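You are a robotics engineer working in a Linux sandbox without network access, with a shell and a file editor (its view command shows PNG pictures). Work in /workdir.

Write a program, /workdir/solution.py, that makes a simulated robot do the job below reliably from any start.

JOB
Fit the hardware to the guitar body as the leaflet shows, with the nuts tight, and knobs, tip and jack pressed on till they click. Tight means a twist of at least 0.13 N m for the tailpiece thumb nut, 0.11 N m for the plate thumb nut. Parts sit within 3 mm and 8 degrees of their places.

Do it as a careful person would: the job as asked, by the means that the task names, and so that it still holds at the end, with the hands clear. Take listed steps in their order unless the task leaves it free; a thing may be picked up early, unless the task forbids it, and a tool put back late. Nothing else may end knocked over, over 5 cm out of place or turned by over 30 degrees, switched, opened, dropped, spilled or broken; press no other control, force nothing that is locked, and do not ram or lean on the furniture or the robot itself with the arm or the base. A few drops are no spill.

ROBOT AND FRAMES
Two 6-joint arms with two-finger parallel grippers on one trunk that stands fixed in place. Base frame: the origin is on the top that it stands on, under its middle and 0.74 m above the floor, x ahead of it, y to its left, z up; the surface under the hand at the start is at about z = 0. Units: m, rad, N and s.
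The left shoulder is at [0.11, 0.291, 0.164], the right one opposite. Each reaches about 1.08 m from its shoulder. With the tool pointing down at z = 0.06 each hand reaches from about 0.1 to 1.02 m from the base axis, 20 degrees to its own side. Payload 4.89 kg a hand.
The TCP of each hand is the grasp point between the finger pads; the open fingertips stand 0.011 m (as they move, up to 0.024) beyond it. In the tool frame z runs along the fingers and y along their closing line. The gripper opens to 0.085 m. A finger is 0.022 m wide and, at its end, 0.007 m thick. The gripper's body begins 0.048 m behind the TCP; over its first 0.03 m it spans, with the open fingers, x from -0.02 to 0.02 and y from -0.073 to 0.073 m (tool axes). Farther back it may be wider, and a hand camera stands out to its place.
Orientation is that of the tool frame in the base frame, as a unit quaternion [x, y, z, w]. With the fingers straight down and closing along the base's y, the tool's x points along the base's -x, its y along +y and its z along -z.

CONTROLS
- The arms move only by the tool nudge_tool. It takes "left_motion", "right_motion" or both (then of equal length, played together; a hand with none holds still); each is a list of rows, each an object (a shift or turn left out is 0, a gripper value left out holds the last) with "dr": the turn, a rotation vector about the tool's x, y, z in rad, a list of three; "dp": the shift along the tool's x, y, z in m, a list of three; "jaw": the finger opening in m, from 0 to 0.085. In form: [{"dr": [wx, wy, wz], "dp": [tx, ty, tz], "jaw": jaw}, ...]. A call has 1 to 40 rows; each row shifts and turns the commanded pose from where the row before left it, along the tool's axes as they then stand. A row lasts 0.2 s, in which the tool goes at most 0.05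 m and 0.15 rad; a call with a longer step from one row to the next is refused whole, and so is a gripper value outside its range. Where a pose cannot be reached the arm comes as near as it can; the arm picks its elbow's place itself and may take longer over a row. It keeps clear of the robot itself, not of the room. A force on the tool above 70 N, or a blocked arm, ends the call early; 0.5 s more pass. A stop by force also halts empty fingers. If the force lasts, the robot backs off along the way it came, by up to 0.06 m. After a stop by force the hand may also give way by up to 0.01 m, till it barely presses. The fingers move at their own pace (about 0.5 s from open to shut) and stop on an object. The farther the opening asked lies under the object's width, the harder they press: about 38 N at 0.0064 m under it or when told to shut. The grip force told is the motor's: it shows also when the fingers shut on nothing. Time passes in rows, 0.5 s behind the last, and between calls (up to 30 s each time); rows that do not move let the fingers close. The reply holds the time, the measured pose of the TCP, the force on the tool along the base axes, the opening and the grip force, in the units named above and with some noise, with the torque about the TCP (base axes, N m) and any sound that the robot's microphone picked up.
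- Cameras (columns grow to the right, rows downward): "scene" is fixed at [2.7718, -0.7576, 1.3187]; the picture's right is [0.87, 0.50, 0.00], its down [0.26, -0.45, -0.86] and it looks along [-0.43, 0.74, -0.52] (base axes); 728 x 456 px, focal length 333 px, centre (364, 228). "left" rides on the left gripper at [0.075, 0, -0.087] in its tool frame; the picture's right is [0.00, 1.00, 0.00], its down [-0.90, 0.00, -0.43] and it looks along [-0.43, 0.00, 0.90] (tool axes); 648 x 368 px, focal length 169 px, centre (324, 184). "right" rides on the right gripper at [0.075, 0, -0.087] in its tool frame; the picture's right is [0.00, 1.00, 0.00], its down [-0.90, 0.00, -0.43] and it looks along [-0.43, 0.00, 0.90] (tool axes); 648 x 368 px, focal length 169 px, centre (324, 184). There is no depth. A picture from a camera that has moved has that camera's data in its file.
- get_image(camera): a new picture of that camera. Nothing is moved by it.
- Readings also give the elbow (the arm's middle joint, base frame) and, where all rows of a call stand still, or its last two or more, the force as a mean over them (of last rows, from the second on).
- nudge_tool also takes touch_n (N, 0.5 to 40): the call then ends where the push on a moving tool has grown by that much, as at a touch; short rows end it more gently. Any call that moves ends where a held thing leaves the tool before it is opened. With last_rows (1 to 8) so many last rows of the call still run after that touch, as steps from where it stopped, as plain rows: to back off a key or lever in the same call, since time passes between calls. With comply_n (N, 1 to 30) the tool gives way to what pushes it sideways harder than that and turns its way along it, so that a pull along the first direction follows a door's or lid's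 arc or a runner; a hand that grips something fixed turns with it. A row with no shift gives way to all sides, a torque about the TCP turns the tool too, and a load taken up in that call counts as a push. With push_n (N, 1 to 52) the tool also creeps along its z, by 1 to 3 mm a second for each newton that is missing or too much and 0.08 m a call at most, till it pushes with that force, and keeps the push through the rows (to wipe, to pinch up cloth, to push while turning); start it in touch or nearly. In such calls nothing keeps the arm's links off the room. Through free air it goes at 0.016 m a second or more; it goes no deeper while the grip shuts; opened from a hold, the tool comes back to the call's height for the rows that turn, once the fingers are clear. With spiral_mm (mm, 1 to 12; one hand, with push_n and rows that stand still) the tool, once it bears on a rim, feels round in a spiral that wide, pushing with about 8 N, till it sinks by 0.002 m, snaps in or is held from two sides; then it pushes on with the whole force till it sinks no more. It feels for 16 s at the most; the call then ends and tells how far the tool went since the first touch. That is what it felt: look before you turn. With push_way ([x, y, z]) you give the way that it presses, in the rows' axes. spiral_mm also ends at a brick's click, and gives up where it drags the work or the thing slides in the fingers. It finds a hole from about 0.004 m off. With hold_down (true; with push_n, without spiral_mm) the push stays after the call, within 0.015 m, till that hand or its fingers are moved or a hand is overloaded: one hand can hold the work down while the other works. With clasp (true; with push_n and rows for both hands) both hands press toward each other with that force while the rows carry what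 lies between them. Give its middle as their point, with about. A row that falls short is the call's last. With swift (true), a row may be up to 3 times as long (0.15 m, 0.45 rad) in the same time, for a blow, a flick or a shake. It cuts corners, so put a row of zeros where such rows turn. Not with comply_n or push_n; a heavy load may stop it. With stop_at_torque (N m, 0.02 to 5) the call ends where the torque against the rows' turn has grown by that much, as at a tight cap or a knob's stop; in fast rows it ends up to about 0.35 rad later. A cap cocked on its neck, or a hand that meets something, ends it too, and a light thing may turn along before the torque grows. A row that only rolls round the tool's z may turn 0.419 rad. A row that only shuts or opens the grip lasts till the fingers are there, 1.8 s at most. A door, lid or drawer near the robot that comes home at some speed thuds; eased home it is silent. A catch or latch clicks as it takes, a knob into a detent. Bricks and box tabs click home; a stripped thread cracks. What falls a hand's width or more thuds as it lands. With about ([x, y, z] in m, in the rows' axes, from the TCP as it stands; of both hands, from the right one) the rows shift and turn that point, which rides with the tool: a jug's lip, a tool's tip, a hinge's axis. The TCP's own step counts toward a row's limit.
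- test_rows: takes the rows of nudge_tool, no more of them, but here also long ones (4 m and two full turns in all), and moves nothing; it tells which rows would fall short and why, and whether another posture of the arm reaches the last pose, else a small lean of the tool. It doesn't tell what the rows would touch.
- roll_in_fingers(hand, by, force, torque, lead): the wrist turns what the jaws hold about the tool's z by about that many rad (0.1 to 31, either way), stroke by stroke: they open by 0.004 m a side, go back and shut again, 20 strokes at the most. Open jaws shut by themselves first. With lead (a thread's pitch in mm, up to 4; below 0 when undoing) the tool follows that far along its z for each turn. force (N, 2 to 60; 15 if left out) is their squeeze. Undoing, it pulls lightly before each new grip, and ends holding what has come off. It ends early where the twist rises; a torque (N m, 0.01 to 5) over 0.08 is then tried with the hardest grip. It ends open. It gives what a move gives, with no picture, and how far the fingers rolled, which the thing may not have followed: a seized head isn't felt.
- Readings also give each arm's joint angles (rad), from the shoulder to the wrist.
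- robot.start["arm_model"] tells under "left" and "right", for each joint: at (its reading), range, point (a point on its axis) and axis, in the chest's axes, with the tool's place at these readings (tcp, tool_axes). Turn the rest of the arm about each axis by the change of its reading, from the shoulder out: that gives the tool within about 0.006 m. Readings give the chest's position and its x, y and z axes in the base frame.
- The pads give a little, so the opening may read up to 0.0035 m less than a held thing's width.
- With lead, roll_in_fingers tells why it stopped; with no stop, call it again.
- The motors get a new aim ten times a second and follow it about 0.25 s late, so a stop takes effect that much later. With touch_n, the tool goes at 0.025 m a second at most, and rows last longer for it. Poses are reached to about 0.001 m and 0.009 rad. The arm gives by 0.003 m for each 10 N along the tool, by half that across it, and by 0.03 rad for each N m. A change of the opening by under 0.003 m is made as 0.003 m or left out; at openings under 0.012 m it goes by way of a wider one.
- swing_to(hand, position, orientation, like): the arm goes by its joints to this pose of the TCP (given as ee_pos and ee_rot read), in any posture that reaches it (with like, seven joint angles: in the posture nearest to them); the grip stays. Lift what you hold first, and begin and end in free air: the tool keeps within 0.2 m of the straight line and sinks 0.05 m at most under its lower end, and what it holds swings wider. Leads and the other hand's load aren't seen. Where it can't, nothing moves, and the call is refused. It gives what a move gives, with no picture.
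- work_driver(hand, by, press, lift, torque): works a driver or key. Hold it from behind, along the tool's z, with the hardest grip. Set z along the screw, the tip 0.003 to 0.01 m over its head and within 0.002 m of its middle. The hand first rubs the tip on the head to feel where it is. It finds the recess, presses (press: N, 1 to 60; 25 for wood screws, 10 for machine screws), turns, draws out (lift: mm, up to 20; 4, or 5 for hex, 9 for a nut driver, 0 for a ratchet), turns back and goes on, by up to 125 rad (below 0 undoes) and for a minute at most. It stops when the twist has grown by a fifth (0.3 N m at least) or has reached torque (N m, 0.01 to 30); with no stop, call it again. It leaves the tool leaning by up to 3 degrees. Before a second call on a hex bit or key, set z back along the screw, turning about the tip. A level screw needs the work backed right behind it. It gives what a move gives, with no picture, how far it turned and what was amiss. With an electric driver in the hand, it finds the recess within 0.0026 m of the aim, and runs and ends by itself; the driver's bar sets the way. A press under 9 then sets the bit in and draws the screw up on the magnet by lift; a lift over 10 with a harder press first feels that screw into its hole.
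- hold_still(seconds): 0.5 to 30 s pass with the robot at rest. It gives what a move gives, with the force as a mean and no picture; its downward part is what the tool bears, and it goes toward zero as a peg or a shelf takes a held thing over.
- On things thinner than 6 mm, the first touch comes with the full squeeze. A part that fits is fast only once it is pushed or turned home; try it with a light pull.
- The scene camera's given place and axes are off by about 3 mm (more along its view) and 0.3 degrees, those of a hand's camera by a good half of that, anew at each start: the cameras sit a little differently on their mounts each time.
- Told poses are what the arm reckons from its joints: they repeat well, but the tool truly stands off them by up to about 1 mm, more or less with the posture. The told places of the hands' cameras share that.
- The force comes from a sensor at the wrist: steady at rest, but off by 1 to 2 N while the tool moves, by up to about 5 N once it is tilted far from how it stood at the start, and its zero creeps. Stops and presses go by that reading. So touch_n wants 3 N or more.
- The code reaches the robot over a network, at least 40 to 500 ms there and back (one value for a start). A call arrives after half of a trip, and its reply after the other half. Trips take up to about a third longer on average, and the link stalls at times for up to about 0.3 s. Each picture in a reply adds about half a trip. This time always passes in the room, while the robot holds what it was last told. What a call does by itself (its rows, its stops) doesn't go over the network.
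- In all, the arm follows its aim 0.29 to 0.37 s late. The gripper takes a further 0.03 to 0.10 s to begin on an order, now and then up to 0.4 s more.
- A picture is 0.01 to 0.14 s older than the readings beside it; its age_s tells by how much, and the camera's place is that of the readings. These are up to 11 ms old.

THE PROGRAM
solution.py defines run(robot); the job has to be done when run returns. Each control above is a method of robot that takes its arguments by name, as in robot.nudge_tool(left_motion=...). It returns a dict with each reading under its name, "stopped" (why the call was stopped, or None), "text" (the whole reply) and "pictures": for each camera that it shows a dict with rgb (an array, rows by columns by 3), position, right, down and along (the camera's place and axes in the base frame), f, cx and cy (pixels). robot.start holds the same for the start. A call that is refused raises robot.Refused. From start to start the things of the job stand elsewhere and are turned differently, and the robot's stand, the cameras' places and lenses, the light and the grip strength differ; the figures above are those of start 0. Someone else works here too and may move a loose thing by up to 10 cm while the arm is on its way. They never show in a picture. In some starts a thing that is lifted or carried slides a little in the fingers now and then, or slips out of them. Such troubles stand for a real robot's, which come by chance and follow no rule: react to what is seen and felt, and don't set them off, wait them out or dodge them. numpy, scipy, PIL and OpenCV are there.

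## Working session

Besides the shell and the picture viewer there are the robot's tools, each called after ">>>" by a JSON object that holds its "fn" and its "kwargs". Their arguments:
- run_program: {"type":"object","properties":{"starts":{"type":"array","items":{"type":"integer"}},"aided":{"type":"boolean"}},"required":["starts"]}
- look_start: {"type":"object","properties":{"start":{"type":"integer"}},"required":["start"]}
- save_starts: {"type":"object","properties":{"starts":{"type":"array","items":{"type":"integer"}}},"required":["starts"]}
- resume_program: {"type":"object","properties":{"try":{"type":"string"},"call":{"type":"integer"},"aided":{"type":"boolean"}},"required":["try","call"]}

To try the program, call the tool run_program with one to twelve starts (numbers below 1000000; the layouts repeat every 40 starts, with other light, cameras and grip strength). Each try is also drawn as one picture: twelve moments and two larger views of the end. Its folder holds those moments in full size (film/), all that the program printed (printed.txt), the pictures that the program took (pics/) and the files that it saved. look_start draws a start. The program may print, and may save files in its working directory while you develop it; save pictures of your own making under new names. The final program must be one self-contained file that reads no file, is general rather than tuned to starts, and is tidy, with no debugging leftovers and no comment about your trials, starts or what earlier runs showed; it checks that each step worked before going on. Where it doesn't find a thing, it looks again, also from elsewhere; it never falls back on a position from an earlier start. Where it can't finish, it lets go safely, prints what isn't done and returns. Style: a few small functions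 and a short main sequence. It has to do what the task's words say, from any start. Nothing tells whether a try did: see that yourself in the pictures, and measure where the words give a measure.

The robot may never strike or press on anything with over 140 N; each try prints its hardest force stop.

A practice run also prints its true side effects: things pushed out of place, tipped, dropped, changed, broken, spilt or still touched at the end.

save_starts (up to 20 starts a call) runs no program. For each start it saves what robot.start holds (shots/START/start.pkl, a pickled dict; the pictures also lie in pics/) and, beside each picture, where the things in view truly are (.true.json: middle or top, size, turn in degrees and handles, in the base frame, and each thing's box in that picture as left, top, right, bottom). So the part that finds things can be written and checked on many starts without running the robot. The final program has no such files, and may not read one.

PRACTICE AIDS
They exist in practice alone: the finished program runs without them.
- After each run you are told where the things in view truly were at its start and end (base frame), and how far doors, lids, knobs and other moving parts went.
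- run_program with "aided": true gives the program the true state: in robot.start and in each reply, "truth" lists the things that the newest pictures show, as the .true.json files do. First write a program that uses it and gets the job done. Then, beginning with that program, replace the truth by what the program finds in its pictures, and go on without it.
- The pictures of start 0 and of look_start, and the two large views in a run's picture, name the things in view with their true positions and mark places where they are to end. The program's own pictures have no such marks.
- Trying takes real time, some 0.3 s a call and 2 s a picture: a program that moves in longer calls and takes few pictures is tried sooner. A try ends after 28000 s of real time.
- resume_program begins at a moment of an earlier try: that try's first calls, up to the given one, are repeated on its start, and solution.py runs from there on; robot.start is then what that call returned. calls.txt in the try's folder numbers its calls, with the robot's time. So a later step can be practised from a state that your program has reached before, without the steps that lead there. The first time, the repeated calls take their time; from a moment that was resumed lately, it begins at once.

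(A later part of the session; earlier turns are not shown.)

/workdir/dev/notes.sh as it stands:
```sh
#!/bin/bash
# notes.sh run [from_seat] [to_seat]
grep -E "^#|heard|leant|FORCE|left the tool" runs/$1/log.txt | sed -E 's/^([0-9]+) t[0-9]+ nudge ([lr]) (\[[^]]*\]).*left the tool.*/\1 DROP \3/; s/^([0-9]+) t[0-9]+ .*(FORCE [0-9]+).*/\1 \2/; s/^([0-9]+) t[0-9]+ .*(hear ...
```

>>> {"fn": "run_program", "kwargs": {"starts": [0,10,25,5,1,14,19,38], "aided": true}}

```text
start 0: the program ran to its end; ended at 2245 s after 786 calls; force stops 0; side effects: none; picture: runs/029_start0/film.png
truly, at the start (base frame, m): bare guitar body middle [0.562, 0.27, 0.034], turned 90.0 degrees; cream pickup middle [0.733, -0.029, 0.023], turned 180.0 degrees; pickup ring middle [0.535, -0.037, 0.013], turned 179.0 degrees; black pickup middle [0.623, -0.038, 0.023], turned 179.0 degrees; pickup ring middle [0.449, -0.035, 0.013], turned 179.0 degrees; guitar bridge middle [0.718, -0.131, 0.016], turned -102.0 degrees; tailpiece middle [0.529, -0.118, 0.016], turned -84.0 degrees; control plate middle [0.57, 0.558, 0.024], turned -180.0 degrees; tailpiece thumb nut middle [0.704, 0.591, 0.015], turned 14.0 degrees; tailpiece thumb nut middle [0.725, 0.633, 0.015], turned 3.0 degrees; barrel jack middle [0.444, 0.713, 0.02], turned 175.0 degrees; plate thumb nut middle [0.597, 0.622, 0.014], turned 90.0 degrees; plate thumb nut middle [0.563, 0.696, 0.014], turned -145.0 degrees; guitar knob middle [0.558, 0.607, 0.018], turned 62.0 degrees; guitar knob middle [0.641, 0.64, 0.018], turned 74.0 degrees; guitar knob middle [0.496, 0.634, 0.018], turned -9.0 degrees
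truly, at the end (base frame, m): bare guitar body middle [0.56, 0.269, 0.034], turned 90.0 degrees; cream pickup middle [0.561, 0.207, 0.042], turned 90.0 degrees; pickup ring middle [0.56, 0.207, 0.048], turned 91.0 degrees; black pickup middle [0.56, 0.293, 0.042], turned 90.0 degrees; pickup ring middle [0.559, 0.293, 0.048], turned 90.0 degrees; guitar bridge middle [0.56, 0.339, 0.059], turned -90.0 degrees; control plate middle [0.462, 0.369, 0.048], turned 90.0 degrees; plate thumb nut middle [0.462, 0.445, 0.051], turned 166.0 degrees; plate thumb nut middle [0.463, 0.293, 0.051], turned -53.0 degrees; guitar knob middle [0.462, 0.349, 0.058], turned 156.0 degrees; guitar knob middle [0.462, 0.413, 0.058], turned 79.0 degrees
truly, parts that move: brown mailer front wall turns from 90 (shut) to 0 (open) degrees: 0 at the start, 0 to 0 on the way, 0 at the end
All parts are fitted and checked.

start 10: the program ran to its end; ended at 2257 s after 843 calls; force stops 0; side effects: none; picture: runs/029_start10/film.png
truly, at the start (base frame, m): bare guitar body middle [0.628, 0.227, 0.034], turned 91.0 degrees; cream pickup middle [0.445, -0.222, 0.02], turned -180.0 degrees; pickup ring middle [0.584, -0.089, 0.013], turned -180.0 degrees; black pickup middle [0.672, -0.089, 0.023], turned -180.0 degrees; pickup ring middle [0.498, -0.089, 0.013], turned -180.0 degrees; guitar bridge middle [0.726, -0.155, 0.016], turned -93.0 degrees; tailpiece middle [0.55, -0.188, 0.016], turned 90.0 degrees; control plate middle [0.62, 0.508, 0.024], turned -180.0 degrees; tailpiece thumb nut middle [0.7, 0.572, 0.015], turned 90.0 degrees; tailpiece thumb nut middle [0.7, 0.63, 0.015], turned 90.0 degrees; barrel jack middle [0.557, 0.678, 0.009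], turned 168.0 degrees; guitar knob middle [0.603, 0.562, 0.018], turned -142.0 degrees; guitar knob middle [0.594, 0.63, 0.018], turned 90.0 degrees; guitar knob middle [0.541, 0.572, 0.018], turned 90.0 degrees; green parts board middle [0.62, -0.125, 0.005], turned 90.0 degrees; green band t-shirt middle [0.461, -0.394, 0.046], its own corners (two of the hem, then the upper outer ends) [[0.363, -0.351, 0.002], [0.395, -0.37, 0.001], [0.365, -0.434, 0.03], [0.365, -0.419, 0.004]], the middle of its top edge [0.52, -0.415, 0.079], 13% lying open
truly, at the end (base frame, m): bare guitar body middle [0.627, 0.226, 0.034], turned 92.0 degrees; cream pickup middle [0.629, 0.165, 0.042], turned 92.0 degrees; pickup ring middle [0.627, 0.25, 0.048], turned 92.0 degrees; black pickup middle [0.627, 0.25, 0.042], turned 92.0 degrees; pickup ring middle [0.629, 0.164, 0.048], turned 91.0 degrees; guitar bridge middle [0.626, 0.297, 0.059], turned -88.0 degrees; tailpiece middle [0.624, 0.347, 0.053], turned 91.0 degrees; control plate middle [0.527, 0.325, 0.048], turned 91.0 degrees; tailpiece thumb nut middle [0.665, 0.348, 0.065], turned 86.0 degrees; tailpiece thumb nut middle [0.583, 0.346, 0.065], turned 125.0 degrees; barrel jack middle [0.697, 0.404, 0.042], turned 26.0 degrees; guitar knob middle [0.528, 0.305, 0.058], turned -52.0 degrees; guitar knob middle [0.527, 0.337, 0.058], turned -134.0 degrees; guitar knob middle [0.526, 0.369, 0.058], turned -179.0 degrees
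All parts are fitted and checked.

start 25: the program ran to its end; ended at 4062 s after 1659 calls; force stops 1, the hardest at 70 N; side effects: none; picture: runs/029_start25/film.png
truly, at the start (base frame, m): bare guitar body middle [0.571, 0.326, 0.034], turned 92.0 degrees; cream pickup middle [0.739, -0.068, 0.022], turned 36.0 degrees; pickup ring middle [0.534, -0.008, 0.013], turned 179.0 degrees; black pickup middle [0.622, -0.009, 0.023], turned 179.0 degrees; pickup ring middle [0.393, 0.006, 0.011], turned -101.0 degrees; guitar bridge middle [0.4, -0.125, 0.016], turned 86.0 degrees; tailpiece middle [0.411, -0.079, 0.016], turned 86.0 degrees; control plate middle [0.57, 0.608, 0.024], turned 180.0 degrees; tailpiece thumb nut middle [0.635, 0.665, 0.015], turned 178.0 degrees; barrel jack middle [0.723, 0.602, 0.02], turned -150.0 degrees; guitar knob middle [0.669, 0.673, 0.018], turned -163.0 degrees; guitar knob middle [0.491, 0.672, 0.018], turned 90.0 degrees; switch tip middle [0.496, 0.706, 0.015], turned -108.0 degrees; guitar leaflet middle [0.267, 0.319, 0.133], turned 91.0 degrees; orange jack plug middle [0.348, 0.696, 0.016], turned 1.0 degrees; orange jack plug middle [0.314, 0.696, 0.016], turned 0.0 degrees
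truly, at the end (base frame, m): bare guitar body middle [0.57, 0.324, 0.034], turned 92.0 degrees; cream pickup middle [0.572, 0.262, 0.042], turned -88.0 degrees; pickup ring middle [0.57, 0.347, 0.048], turned 92.0 degrees; black pickup middle [0.57, 0.348, 0.042], turned 92.0 degrees; pickup ring middle [0.573, 0.262, 0.048], turned -88.0 degrees; tailpiece middle [0.567, 0.444, 0.053], turned 92.0 degrees; control plate middle [0.47, 0.421, 0.048], turned 92.0 degrees; tailpiece thumb nut middle [0.525, 0.443, 0.065], turned 171.0 degrees; tailpiece thumb nut middle [0.607, 0.446, 0.065], turned 129.0 degrees; barrel jack middle [0.639, 0.502, 0.042], turned -155.0 degrees; guitar knob middle [0.47, 0.433, 0.058], turned -178.0 degrees; guitar knob middle [0.469, 0.465, 0.058], turned -72.0 degrees; guitar knob middle [0.471, 0.401, 0.058], turned -178.0 degrees
truly, parts that move: brown mailer right outer wall turns from 90 (shut) to 0 (open) degrees: 0 at the start, 0 to 0 on the way, 0 at the end; brown mailer right inner wall turns from 90 (shut) to 0 (open) degrees: 0 at the start, 0 to 0 on the way, 0 at the end; brown mailer front wall turns from 90 (shut) to 0 (open) degrees: 0 at the start, 0 to 0 on the way, 0 at the end; brown mailer left front ear turns from 90 (shut) to 0 (open) degrees: -0 at the start, -0 to -0 on the way, -0 at the end; brown mailer left outer wall turns from 90 (shut) to 0 (open) degrees: 0 at the start, 0 to 0 on the way, 0 at the end; brown mailer left inner wall turns from 90 (shut) to 0 (open) degrees: 0 at the start, 0 to 0 on the way, 0 at the end
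GAVE UP the guitar bridge could not be found or fitted
GAVE UP the guitar bridge could not be found or fitted
Not fitted: guitar bridge.

start 5: the program ran to its end; ended at 5121 s after 2439 calls; force stops 0; side effects: none; picture: runs/029_start5/film.png
truly, at the start (base frame, m): bare guitar body middle [0.568, 0.32, 0.034], turned 90.0 degrees; cream pickup middle [0.71, 0.044, 0.023], turned -100.0 degrees; pickup ring middle [0.546, 0.021, 0.013], turned 26.0 degrees; black pickup middle [0.622, 0.011, 0.023], turned 180.0 degrees; pickup ring middle [0.408, 0.021, 0.013], turned 11.0 degrees; guitar bridge middle [0.743, -0.137, 0.007], turned -59.0 degrees; tailpiece middle [0.407, -0.097, 0.016], turned -147.0 degrees; control plate middle [0.57, 0.608, 0.024], turned 180.0 degrees; bridge collar middle [0.64, 0.681, 0.013], turned 158.0 degrees; bridge collar middle [0.724, 0.748, 0.013], turned -162.0 degrees; tailpiece thumb nut middle [0.587, 0.706, 0.015], turned 165.0 degrees; tailpiece thumb nut middle [0.696, 0.608, 0.015], turned 52.0 degrees; barrel jack middle [0.612, 0.822, 0.009], turned -54.0 degrees; plate thumb nut middle [0.597, 0.672, 0.014], turned 90.0 degrees; plate thumb nut middle [0.526, 0.679, 0.014], turned 62.0 degrees; guitar knob middle [0.668, 0.745, 0.018], turned 94.0 degrees
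truly, at the end (base frame, m): bare guitar body middle [0.567, 0.315, 0.034], turned 92.0 degrees; cream pickup middle [0.568, 0.253, 0.042], turned -88.0 degrees; pickup ring middle [0.568, 0.253, 0.048], turned -88.0 degrees; black pickup middle [0.566, 0.339, 0.042], turned 92.0 degrees; pickup ring middle [0.565, 0.338, 0.048], turned -88.0 degrees; guitar bridge middle [0.558, 0.512, 0.051], turned -166.0 degrees; tailpiece middle [0.562, 0.435, 0.053], turned 92.0 degrees; control plate middle [0.467, 0.412, 0.048], turned 92.0 degrees; tailpiece thumb nut middle [0.604, 0.437, 0.065], turned -1.0 degrees; plate thumb nut middle [0.464, 0.488, 0.051], turned 167.0 degrees; guitar knob middle [0.468, 0.392, 0.058], turned -117.0 degrees
GAVE UP the guitar bridge could not be found or fitted
GAVE UP the guitar bridge could not be found or fitted
Not fitted: guitar bridge.

start 1: the program ran to its end; ended at 16484 s after 9157 calls; force stops 0; side effects: bay board b was pushed out of place; bay orange lead was pushed out of place; bay blue lead was pushed out of place; bay pink lead was pushed out of place; picture: runs/029_start1/film.png
truly, at the start (base frame, m): bare guitar body middle [0.602, 0.179, 0.034], turned 91.0 degrees; cream pickup middle [0.72, -0.282, 0.021], turned 166.0 degrees; pickup ring middle [0.583, -0.143, 0.013], turned -179.0 degrees; black pickup middle [0.67, -0.121, 0.023], turned 20.0 degrees; pickup ring middle [0.497, -0.145, 0.013], turned -179.0 degrees; guitar bridge middle [0.785, -0.26, 0.016], turned 19.0 degrees; tailpiece middle [0.529, -0.218, 0.016], turned 91.0 degrees; control plate middle [0.62, 0.458, 0.024], turned 180.0 degrees; tailpiece thumb nut middle [0.766, 0.481, 0.015], turned 28.0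 degrees; tailpiece thumb nut middle [0.7, 0.58, 0.015], turned 90.0 degrees; guitar knob middle [0.594, 0.522, 0.018], turned 90.0 degrees; guitar knob middle [0.598, 0.564, 0.018], turned -168.0 degrees; guitar knob middle [0.541, 0.522, 0.018], turned 90.0 degrees; green parts board middle [0.62, -0.178, 0.005], turned 91.0 degrees; pink jack plug middle [0.25, 0.546, 0.016], turned 178.0 degrees; blue jack plug middle [0.29, 0.546, 0.016], turned 1.0 degrees
truly, at the end (base frame, m): bare guitar body middle [0.611, 0.176, 0.034], turned 94.0 degrees; cream pickup middle [0.614, 0.115, 0.042], turned 94.0 degrees; pickup ring middle [0.613, 0.116, 0.048], turned 93.0 degrees; black pickup middle [0.609, 0.201, 0.042], turned -86.0 degrees; pickup ring middle [0.609, 0.2, 0.048], turned 93.0 degrees; guitar bridge middle [0.606, 0.247, 0.059], turned -87.0 degrees; tailpiece middle [0.604, 0.297, 0.053], turned 94.0 degrees; control plate middle [0.62, 0.458, 0.024], turned 180.0 degrees; tailpiece thumb nut middle [0.563, 0.295, 0.065], turned 14.0 degrees; tailpiece thumb nut middle [0.644, 0.3, 0.065], turned 149.0 degrees; guitar knob middle [0.594, 0.522, 0.018], turned 90.0 degrees; guitar knob middle [0.598, 0.564, 0.018], turned -168.0 degrees; guitar knob middle [0.541, 0.522, 0.018], turned 90.0 degrees; switch tip middle [0.541, 0.58, 0.018], turned 90.0 degrees; guitar leaflet middle [0.351, 0.071, 0.137], turned 131.0 degrees; green band t-shirt middle [0.468, -0.448, 0.041], its own corners (two of the hem, then the upper outer ends) [[0.36, -0.398, 0.002], [0.395, -0.42, 0.001], [0.365, -0.489, 0.034], [0.364, -0.468, 0.003]], the middle of its top edge [0.539, -0.476, 0.059], 14% lying open
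truly, parts that move: brown mailer right outer wall turns from 90 (shut) to 0 (open) degrees: 0 at the start, 0 to 0 on the way, 0 at the end; brown mailer right inner wall turns from 90 (shut) to 0 (open) degrees: 0 at the start, 0 to 0 on the way, 0 at the end; brown mailer front wall turns from 90 (shut) to 0 (open) degrees: 0 at the start, 0 to 0 on the way, 0 at the end; brown mailer left front ear turns from 90 (shut) to 0 (open) degrees: -0 at the start, -0 to -0 on the way, -0 at the end; brown mailer left outer wall turns from 90 (shut) to 0 (open) degrees: 0 at the start, 0 to 0 on the way, 0 at the end; brown mailer left inner wall turns from 90 (shut) to 0 (open) degrees: 0 at the start, 0 to 0 on the way, 0 at the end
GAVE UP the barrel jack could not be found or fitted
GAVE UP the control plate could not be found or fitted
GAVE UP the plate thumb nut could not be found or fitted
GAVE UP the plate thumb nut could not be found or fitted
GAVE UP the switch tip could not be found or fitted
GAVE UP the guitar knob could not be found or fitted
GAVE UP the guitar knob could not be found or fitted
GAVE UP the guitar knob could not be found or fitted
Stopped: the leaflet was not found.
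Not tidied up: the leaflet was not found.
Not fitted: barrel jack, control plate, plate thumb nut, plate thumb nut, switch tip, guitar knob, guitar knob, guitar knob.

start 14: the program ran to its end; ended at 2375 s after 791 calls; force stops 0; side effects: none; picture: runs/029_start14/film.png
truly, at the start (base frame, m): bare guitar body middle [0.609, 0.267, 0.034], turned 90.0 degrees; cream pickup middle [0.749, -0.055, 0.023], turned 177.0 degrees; pickup ring middle [0.583, -0.047, 0.013], turned 177.0 degrees; black pickup middle [0.671, -0.051, 0.023], turned 177.0 degrees; pickup ring middle [0.498, -0.042, 0.013], turned 177.0 degrees; guitar bridge middle [0.719, -0.127, 0.016], turned -93.0 degrees; tailpiece middle [0.584, -0.157, 0.016], turned -42.0 degrees; control plate middle [0.605, 0.557, 0.024], turned -162.0 degrees; switch tip middle [0.542, 0.677, 0.018], turned 92.0 degrees; orange patch cord middle [0.381, 0.764, 0.012]; blue patch cord middle [0.307, 0.764, 0.012]; green band t-shirt middle [0.461, -0.344, 0.046], its own corners (two of the hem, then the upper outer ends) [[0.363, -0.301, 0.002], [0.395, -0.32, 0.001], [0.365, -0.384, 0.03], [0.365, -0.369, 0.004]], the middle of its top edge [0.52, -0.365, 0.079], 13% lying open; teal lead board middle [0.27, 0.725, 0.005], turned 90.0 degrees; yellow patch cord middle [0.159, 0.764, 0.012]; green parts board middle [0.618, -0.084, 0.005], turned 87.0 degrees; patch bay middle [0.56, -0.3, -0.156], turned 90.0 degrees
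truly, at the end (base frame, m): bare guitar body middle [0.608, 0.265, 0.034], turned 91.0 degrees; cream pickup middle [0.609, 0.204, 0.042], turned 91.0 degrees; pickup ring middle [0.61, 0.203, 0.048], turned 91.0 degrees; black pickup middle [0.608, 0.29, 0.042], turned 91.0 degrees; pickup ring middle [0.609, 0.289, 0.048], turned 91.0 degrees; guitar bridge middle [0.608, 0.336, 0.059], turned -89.0 degrees; tailpiece middle [0.607, 0.386, 0.053], turned -89.0 degrees; control plate middle [0.51, 0.366, 0.048], turned 91.0 degrees; tailpiece thumb nut middle [0.647, 0.387, 0.065], turned 82.0 degrees; tailpiece thumb nut middle [0.565, 0.386, 0.065], turned -60.0 degrees; barrel jack middle [0.68, 0.442, 0.042], turned -175.0 degrees; plate thumb nut middle [0.511, 0.289, 0.051], turned 95.0 degrees; guitar knob middle [0.51, 0.346, 0.058], turned -176.0 degrees; guitar knob middle [0.51, 0.378, 0.058], turned -59.0 degrees; guitar knob middle [0.509, 0.41, 0.058], turned -176.0 degrees
truly, parts that move: brown mailer front wall turns from 90 (shut) to 0 (open) degrees: 0 at the start, 0 to 0 on the way, 0 at the end
All parts are fitted and checked.

start 19: the program ran to its end; ended at 2383 s after 907 calls; force stops 0; side effects: none; picture: runs/029_start19/film.png
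truly, at the start (base frame, m): bare guitar body middle [0.623, 0.219, 0.034], turned 88.0 degrees; cream pickup middle [0.75, -0.089, 0.023], turned -180.0 degrees; pickup ring middle [0.584, -0.089, 0.013], turned -180.0 degrees; black pickup middle [0.672, -0.089, 0.023], turned -180.0 degrees; pickup ring middle [0.498, -0.089, 0.013], turned -180.0 degrees; guitar bridge middle [0.678, -0.212, 0.016], turned 43.0 degrees; tailpiece middle [0.54, -0.207, 0.016], turned -20.0 degrees; control plate middle [0.735, 0.513, 0.024], turned 2.0 degrees; bridge collar middle [0.583, 0.583, 0.013], turned 167.0 degrees; tailpiece thumb nut middle [0.761, 0.641, 0.015], turned 40.0 degrees; tailpiece thumb nut middle [0.562, 0.516, 0.015], turned -64.0 degrees; barrel jack middle [0.442, 0.641, 0.009], turned -95.0 degrees; plate thumb nut middle [0.659, 0.566, 0.014], turned -145.0 degrees; guitar knob middle [0.618, 0.569, 0.018], turned -172.0 degrees; guitar knob middle [0.586, 0.622, 0.018], turned 78.0 degrees; guitar knob middle [0.541, 0.572, 0.018], turned 90.0 degrees
truly, at the end (base frame, m): bare guitar body middle [0.621, 0.217, 0.034], turned 89.0 degrees; cream pickup middle [0.62, 0.155, 0.042], turned 89.0 degrees; pickup ring middle [0.619, 0.155, 0.048], turned 89.0 degrees; black pickup middle [0.622, 0.241, 0.042], turned 89.0 degrees; pickup ring middle [0.623, 0.24, 0.048], turned 89.0 degrees; guitar bridge middle [0.623, 0.287, 0.059], turned 89.0 degrees; tailpiece middle [0.623, 0.337, 0.053], turned -91.0 degrees; control plate middle [0.526, 0.319, 0.048], turned 89.0 degrees; tailpiece thumb nut middle [0.582, 0.338, 0.065], turned 102.0 degrees; tailpiece thumb nut middle [0.664, 0.337, 0.065], turned -81.0 degrees; barrel jack middle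 [0.699, 0.391, 0.042], turned 67.0 degrees; plate thumb nut middle [0.527, 0.395, 0.051], turned -84.0 degrees; guitar knob middle [0.526, 0.331, 0.058], turned -78.0 degrees; guitar knob middle [0.525, 0.299, 0.058], turned 162.0 degrees; guitar knob middle [0.527, 0.363, 0.058], turned 109.0 degrees
All parts are fitted and checked.

start 38: the program ran to its end; ended at 2719 s after 938 calls; force stops 0; side effects: none; picture: runs/029_start38/film.png
truly, at the start (base frame, m): bare guitar body middle [0.617, 0.327, 0.034], turned 91.0 degrees; cream pickup middle [0.778, -0.037, 0.023], turned 25.0 degrees; pickup ring middle [0.584, 0.011, 0.013], turned -180.0 degrees; black pickup middle [0.672, 0.011, 0.023], turned 180.0 degrees; pickup ring middle [0.328, 0.06, 0.004], turned -45.0 degrees; guitar bridge middle [0.676, -0.105, 0.016], turned 140.0 degrees; tailpiece middle [0.55, -0.088, 0.016], turned 90.0 degrees; control plate middle [0.62, 0.608, 0.024], turned 180.0 degrees; tailpiece thumb nut middle [0.556, 0.748, 0.015], turned 131.0 degrees; barrel jack middle [0.664, 0.792, 0.009], turned -173.0 degrees; plate thumb nut middle [0.634, 0.672, 0.014], turned 139.0 degrees; plate thumb nut middle [0.595, 0.721, 0.014], turned -90.0 degrees; guitar knob middle [0.579, 0.684, 0.018], turned -75.0 degrees; guitar knob middle [0.742, 0.664, 0.018], turned 145.0 degrees; guitar knob middle [0.541, 0.672, 0.018], turned 90.0 degrees; green band t-shirt middle [0.461, -0.294, 0.046], its own corners (two of the hem, then the upper outer ends) [[0.363, -0.251, 0.002], [0.395, -0.27, 0.001], [0.365, -0.334, 0.03], [0.365, -0.319, 0.004]], the middle of its top edge [0.52, -0.315, 0.079], 13% lying open
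truly, at the end (base frame, m): bare guitar body middle [0.616, 0.324, 0.034], turned 91.0 degrees; cream pickup middle [0.616, 0.264, 0.042], turned -89.0 degrees; pickup ring middle [0.616, 0.347, 0.048], turned 91.0 degrees; black pickup middle [0.615, 0.348, 0.042], turned 91.0 degrees; pickup ring middle [0.616, 0.264, 0.048], turned -89.0 degrees; guitar bridge middle [0.615, 0.395, 0.059], turned 91.0 degrees; tailpiece middle [0.614, 0.445, 0.053], turned 91.0 degrees; control plate middle [0.518, 0.424, 0.048], turned 91.0 degrees; tailpiece thumb nut middle [0.574, 0.444, 0.065], turned -50.0 degrees; tailpiece thumb nut middle [0.656, 0.445, 0.065], turned 59.0 degrees; barrel jack middle [0.689, 0.501, 0.042], turned 68.0 degrees; plate thumb nut middle [0.517, 0.5, 0.051], turned -161.0 degrees; plate thumb nut middle [0.519, 0.348, 0.051], turned -37.0 degrees; guitar knob middle [0.518, 0.404, 0.058], turned 20.0 degrees; guitar knob middle [0.518, 0.436, 0.058], turned -123.0 degrees; guitar knob middle [0.517, 0.468, 0.058], turned -179.0 degrees
All parts are fitted and checked.
```

```bash
cd /workdir
rm -rf src_029; cp -r src src_029; bash dev/notes.sh 029_start1 10 10 | cut -c1-5000
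```

```text
===== 10 barrel jack t1167|443 sight 10 +---------|447 see 16 0.49 /0.41 [455 -54 -33] tilt 180 [0.6 0.9 0.5] e[1 1 -0] tt180|451 see 17 0.14 /0.12 [251 1 -33] tilt 180 [0.2 0.9 0.5] e[-50 -204 -0] tt180|455 see 18 0.19 /0.17 [260 -101 -24] tilt 180 [0.3 0.8 0.5] e[52 -193 9] tt180|459 see 19 0.18 /0.17 [245 -57 -24] tilt 180 [0.2 0.9 0.5] e[9 -208 9] tt180|463 see 20 0.20 /0.20 [250 53 -24] tilt 180 [0.3 0.9 0.5] e[-102 -206 9] tt180|467 see 21 0.19 /0.17 [249 53 -24] tilt 180 [0.3 0.8 0.5] e[-102 -206 9] tt180|471 see 22 0.18 /0.15 [374 -58 -28] tilt 81 [0.4 0.4 2.5] e[7 -79 5] tt180|475 see 23 0.17 /0.16 [261 -13 -25] tilt 82 [0.2 0.9 2] e[-36 -193 7] tt180|479 see 24 0.19 /0.14 [319 -113 -33] tilt 0 [0.4 0.5 1.7] e[62 -133 -1] tt180|483 see 25 0.27 /0.21 [214 126 -33] tilt 180 [0.3 1 0.5] e[-174 -243 -0] tt180|485 touch 0.4|487 pick l 20.7 at [-2 0 7]|489 touch -0.4|491 relaid|495 see 26 0.19 /0.17 [172 9 10] tilt 0 [0.4 0.6 0.5] e[-0 1 -1] tt90|505 sight 11 --+-------|509 see 27 0.14 /0.43 [97 41 22] tilt 0 [0.2 0.6 1.1] e[-31 -75 11] tt90|513 see 28 0.20 /0.44 [96 -41 22] tilt 0 [0.3 0.6 3.1] e[52 -74 11] tt90|517 see 29 0.20 /0.18 [172 9 10] tilt 0 [0.4 0.7 0.6] e[-0 0 -1] tt90|521 see 30 0.23 /0.18 [261 -66 -25] tilt 75 [0.3 0.9 0.5] |525 see 31 0.18 /0.15 [248 -71 -25] tilt 75 [0.2 1 1.4] |529 see 32 0.24 /0.20 [245 -58 -24] tilt 180 [0.3 0.9 0.5] |533 see 33 0.18 /0.15 [257 -103 -33] tilt 180 [0.3 0.8 0.5] |537 see 34 0.19 /0.14 [251 -14 -21] tilt 74 [0.2 0.9 2.9] e[21 80 -31] tt90|541 see 35 0.25 /0.21 [248 -69 -25] tilt 74 [0.3 0.9 2.1] |545 see 36 0.16 /0.16 [261 -67 -25] tilt 75 [0.2 0.9 1.6] |549 see 37 0.21 /0.18 [259 -101 -24] tilt 180 [0.3 0.9 0.5] |553 see 38 0.27 /0.21 [2 -31 29] tilt 0 [0.3 0.8 2.2] e[43 -169 18] tt90|553 sight 12 ----------|557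 see 39 0.17 /0.15 [262 15 -25] tilt 75 [0.2 0.8 0.7] e[-8 90 -36] tt90|561 see 40 0.23 /0.16 [260 -101 -24] tilt 180 [0.3 0.9 0.5] |565 see 41 0.19 /0.18 [262 -74 -23] tilt 85 [0.3 0.9 0.5] |569 see 42 0.18 /0.15 [250 53 -24] tilt 180 [0.3 0.8 0.5] e[-46 77 -34] tt90|573 see 43 0.19 /0.17 [252 56 -33] tilt 180 [0.3 0.8 0.5] e[-49 80 -44] tt90|577 see 44 0.17 /0.13 [379 -55 -33] tilt 0 [0.4 0.4 0.6] |581 see 45 0.15 /0.14 [261 -16 -25] tilt 75 [0.2 0.9 1.7] e[23 90 -36] tt90|585 see 46 0.15 /0.13 [321 -114 -33] tilt 0 [0.3 0.4 1.9] |589 see 47 0.23 /0.22 [193 123 -35] tilt 74 [0.5 0.7 0.5] e[-114 19 -46] tt90|593 see 48 0.17 /0.15 [211 126 -33] tilt 180 [0.2 1 0.5] e[-118 37 -44] tt90|597 see 49 0.20 /0.18 [259 -101 -24] tilt 180 [0.3 0.9 0.5] |609 sight 13 ----------|613 see 50 0.14 /0.13 [262 17 -25] tilt 75 [0.2 0.8 0.5] e[-11 90 -36] tt90|617 see 51 0.24 /0.21 [214 126 -33] tilt 180 [0.3 1 0.5] e[-118 40 -44] tt90|621 see 52 0.17 /0.13 [250 -11 -33] tilt 180 [0.2 0.8 0.5] e[18 79 -44] tt90|625 see 53 0.21 /0.18 [260 -101 -24] tilt 180 [0.3 0.9 0.5] |629 see 54 0.19 /0.16 [250 53 -24] tilt 180 [0.3 0.8 0.5] e[-46 77 -34] tt90|633 see 55 0.14 /0.13 [379 -54 -33] tilt 180 [0.4 0.4 0.5] |637 see 56 0.21 /0.20 [263 -74 -24] tilt 81 [0.3 0.9 0.5] |641 see 57 0.21 /0.19 [245 -57 -25] tilt 75 [0.3 0.9 0.7] e[64 75 -36] tt90|645 see 58 0.17 /0.16 [325 -111 -34] tilt 75 [0.3 0.4 2.8] |649 see 59 0.23 /0.22 [261 -65 -25] tilt 75 [0.3 0.9 0.5] |653 see 60 0.20 /0.16 [263 -51 -23] tilt 80 [0.2 0.8 2.5] e[57 92 -33] tt90|657 see 61 0.24 /0.18 [214 125 -33] tilt 180 [0.3 1 0.5] e[-118 40 -44] tt90|671 sight 14 --+-------|675 see 62 0.20 /0.44 [96 42 22] tilt 0 [0.3 0.6 2.9] e[-31 -77 11] tt90|679 see 63 0.18 /0.48 [98 -43 25] tilt 72 [0.4 0.4 4] e[53 -72 14] tt90|683 see 64 0.17 /0.16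 [172 9 10] tilt 0 [0.4 0.7 0.3] e[-0 1 -1] tt90|688 see 65 0.35 /0.29 [-52 321 -23] tilt 72 [0.4 0.8 2.5] e[-307 -230 -33] tt90|692 see 66 0.23 /0.21 [-33 318 -33] tilt 180 [0.3 0.9 0.5] e[-305 -211 -44] tt90|696 see 67 0.23 /0.20 [-135 281 -33] tilt 180 [0.3 1 0.5] e[-267 -312 -44] tt90|700 see 68 0.33 /0.26 [-62 302 -34] tilt 75 [0.4 0.7 1.6] e[-289 -239 -45] tt90|704 see 69 0.22 /0.17 [-65 300 -34] tilt 75 [0.3 0.7 1] e[-286 -242 -45] tt90|709 see 70 0.21 /0.25 [-83 -31 23] tilt 180 [0.3 0.9 0.5] e[45 -254 12] tt90|713 see 71 0.10 /0.08 [190 -121 -24] tilt 180 [0.1 1 0.5] e[129 21 -34] tt90|718 see 72 0.25 /0.22 [-191 327 -24] tilt 180 [0.4 0.8 0.5] e[-311 -369 -34] tt90|722 see 73 0.28 /0.27 [-110 -130 -33] tilt 180 [0.4 0.8 0.5] e[145 -279 -44] tt90|737 sight 15 ----------|741 see 74 0.06 /0.05 [590 -128 -25] tilt 72 [0.2 0.8 0] e[128 421 -35] tt90|745 see 75 0.12 /0.09 [599 209 -33] tilt 180 [0.3 0.5 0.5] e[-209 423 -44] tt90|749 see 76 0.09 /0.00 [614 102 -33] tilt 0 [0.3 0.6 0] e[-103 440 -44] tt90|753 see 77 0.15 /0.15 [377 -50 -24] tilt 180 [0.4 0.5 0.5] e[55 207 -34] tt90|757 see 78 0.08 /0.06 [599 -124 -24] tilt 180 [0.1 0.8 0.5] e[124 430 -34] tt90|761 see 79 0.19 /0.14 [632 224 -34] tilt 75 [0.3 0.6 1.2] e[-225 456 -45] tt90|765 see 80 0.06 /0.05 [593 -114 -25] tilt 75 [0.2 0.8 0] e[114 424 -36] tt90|769 see 81 0.11 /0.08 [586 -103 -33] tilt 180 [0.2 0.8 0.5] e[1
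```

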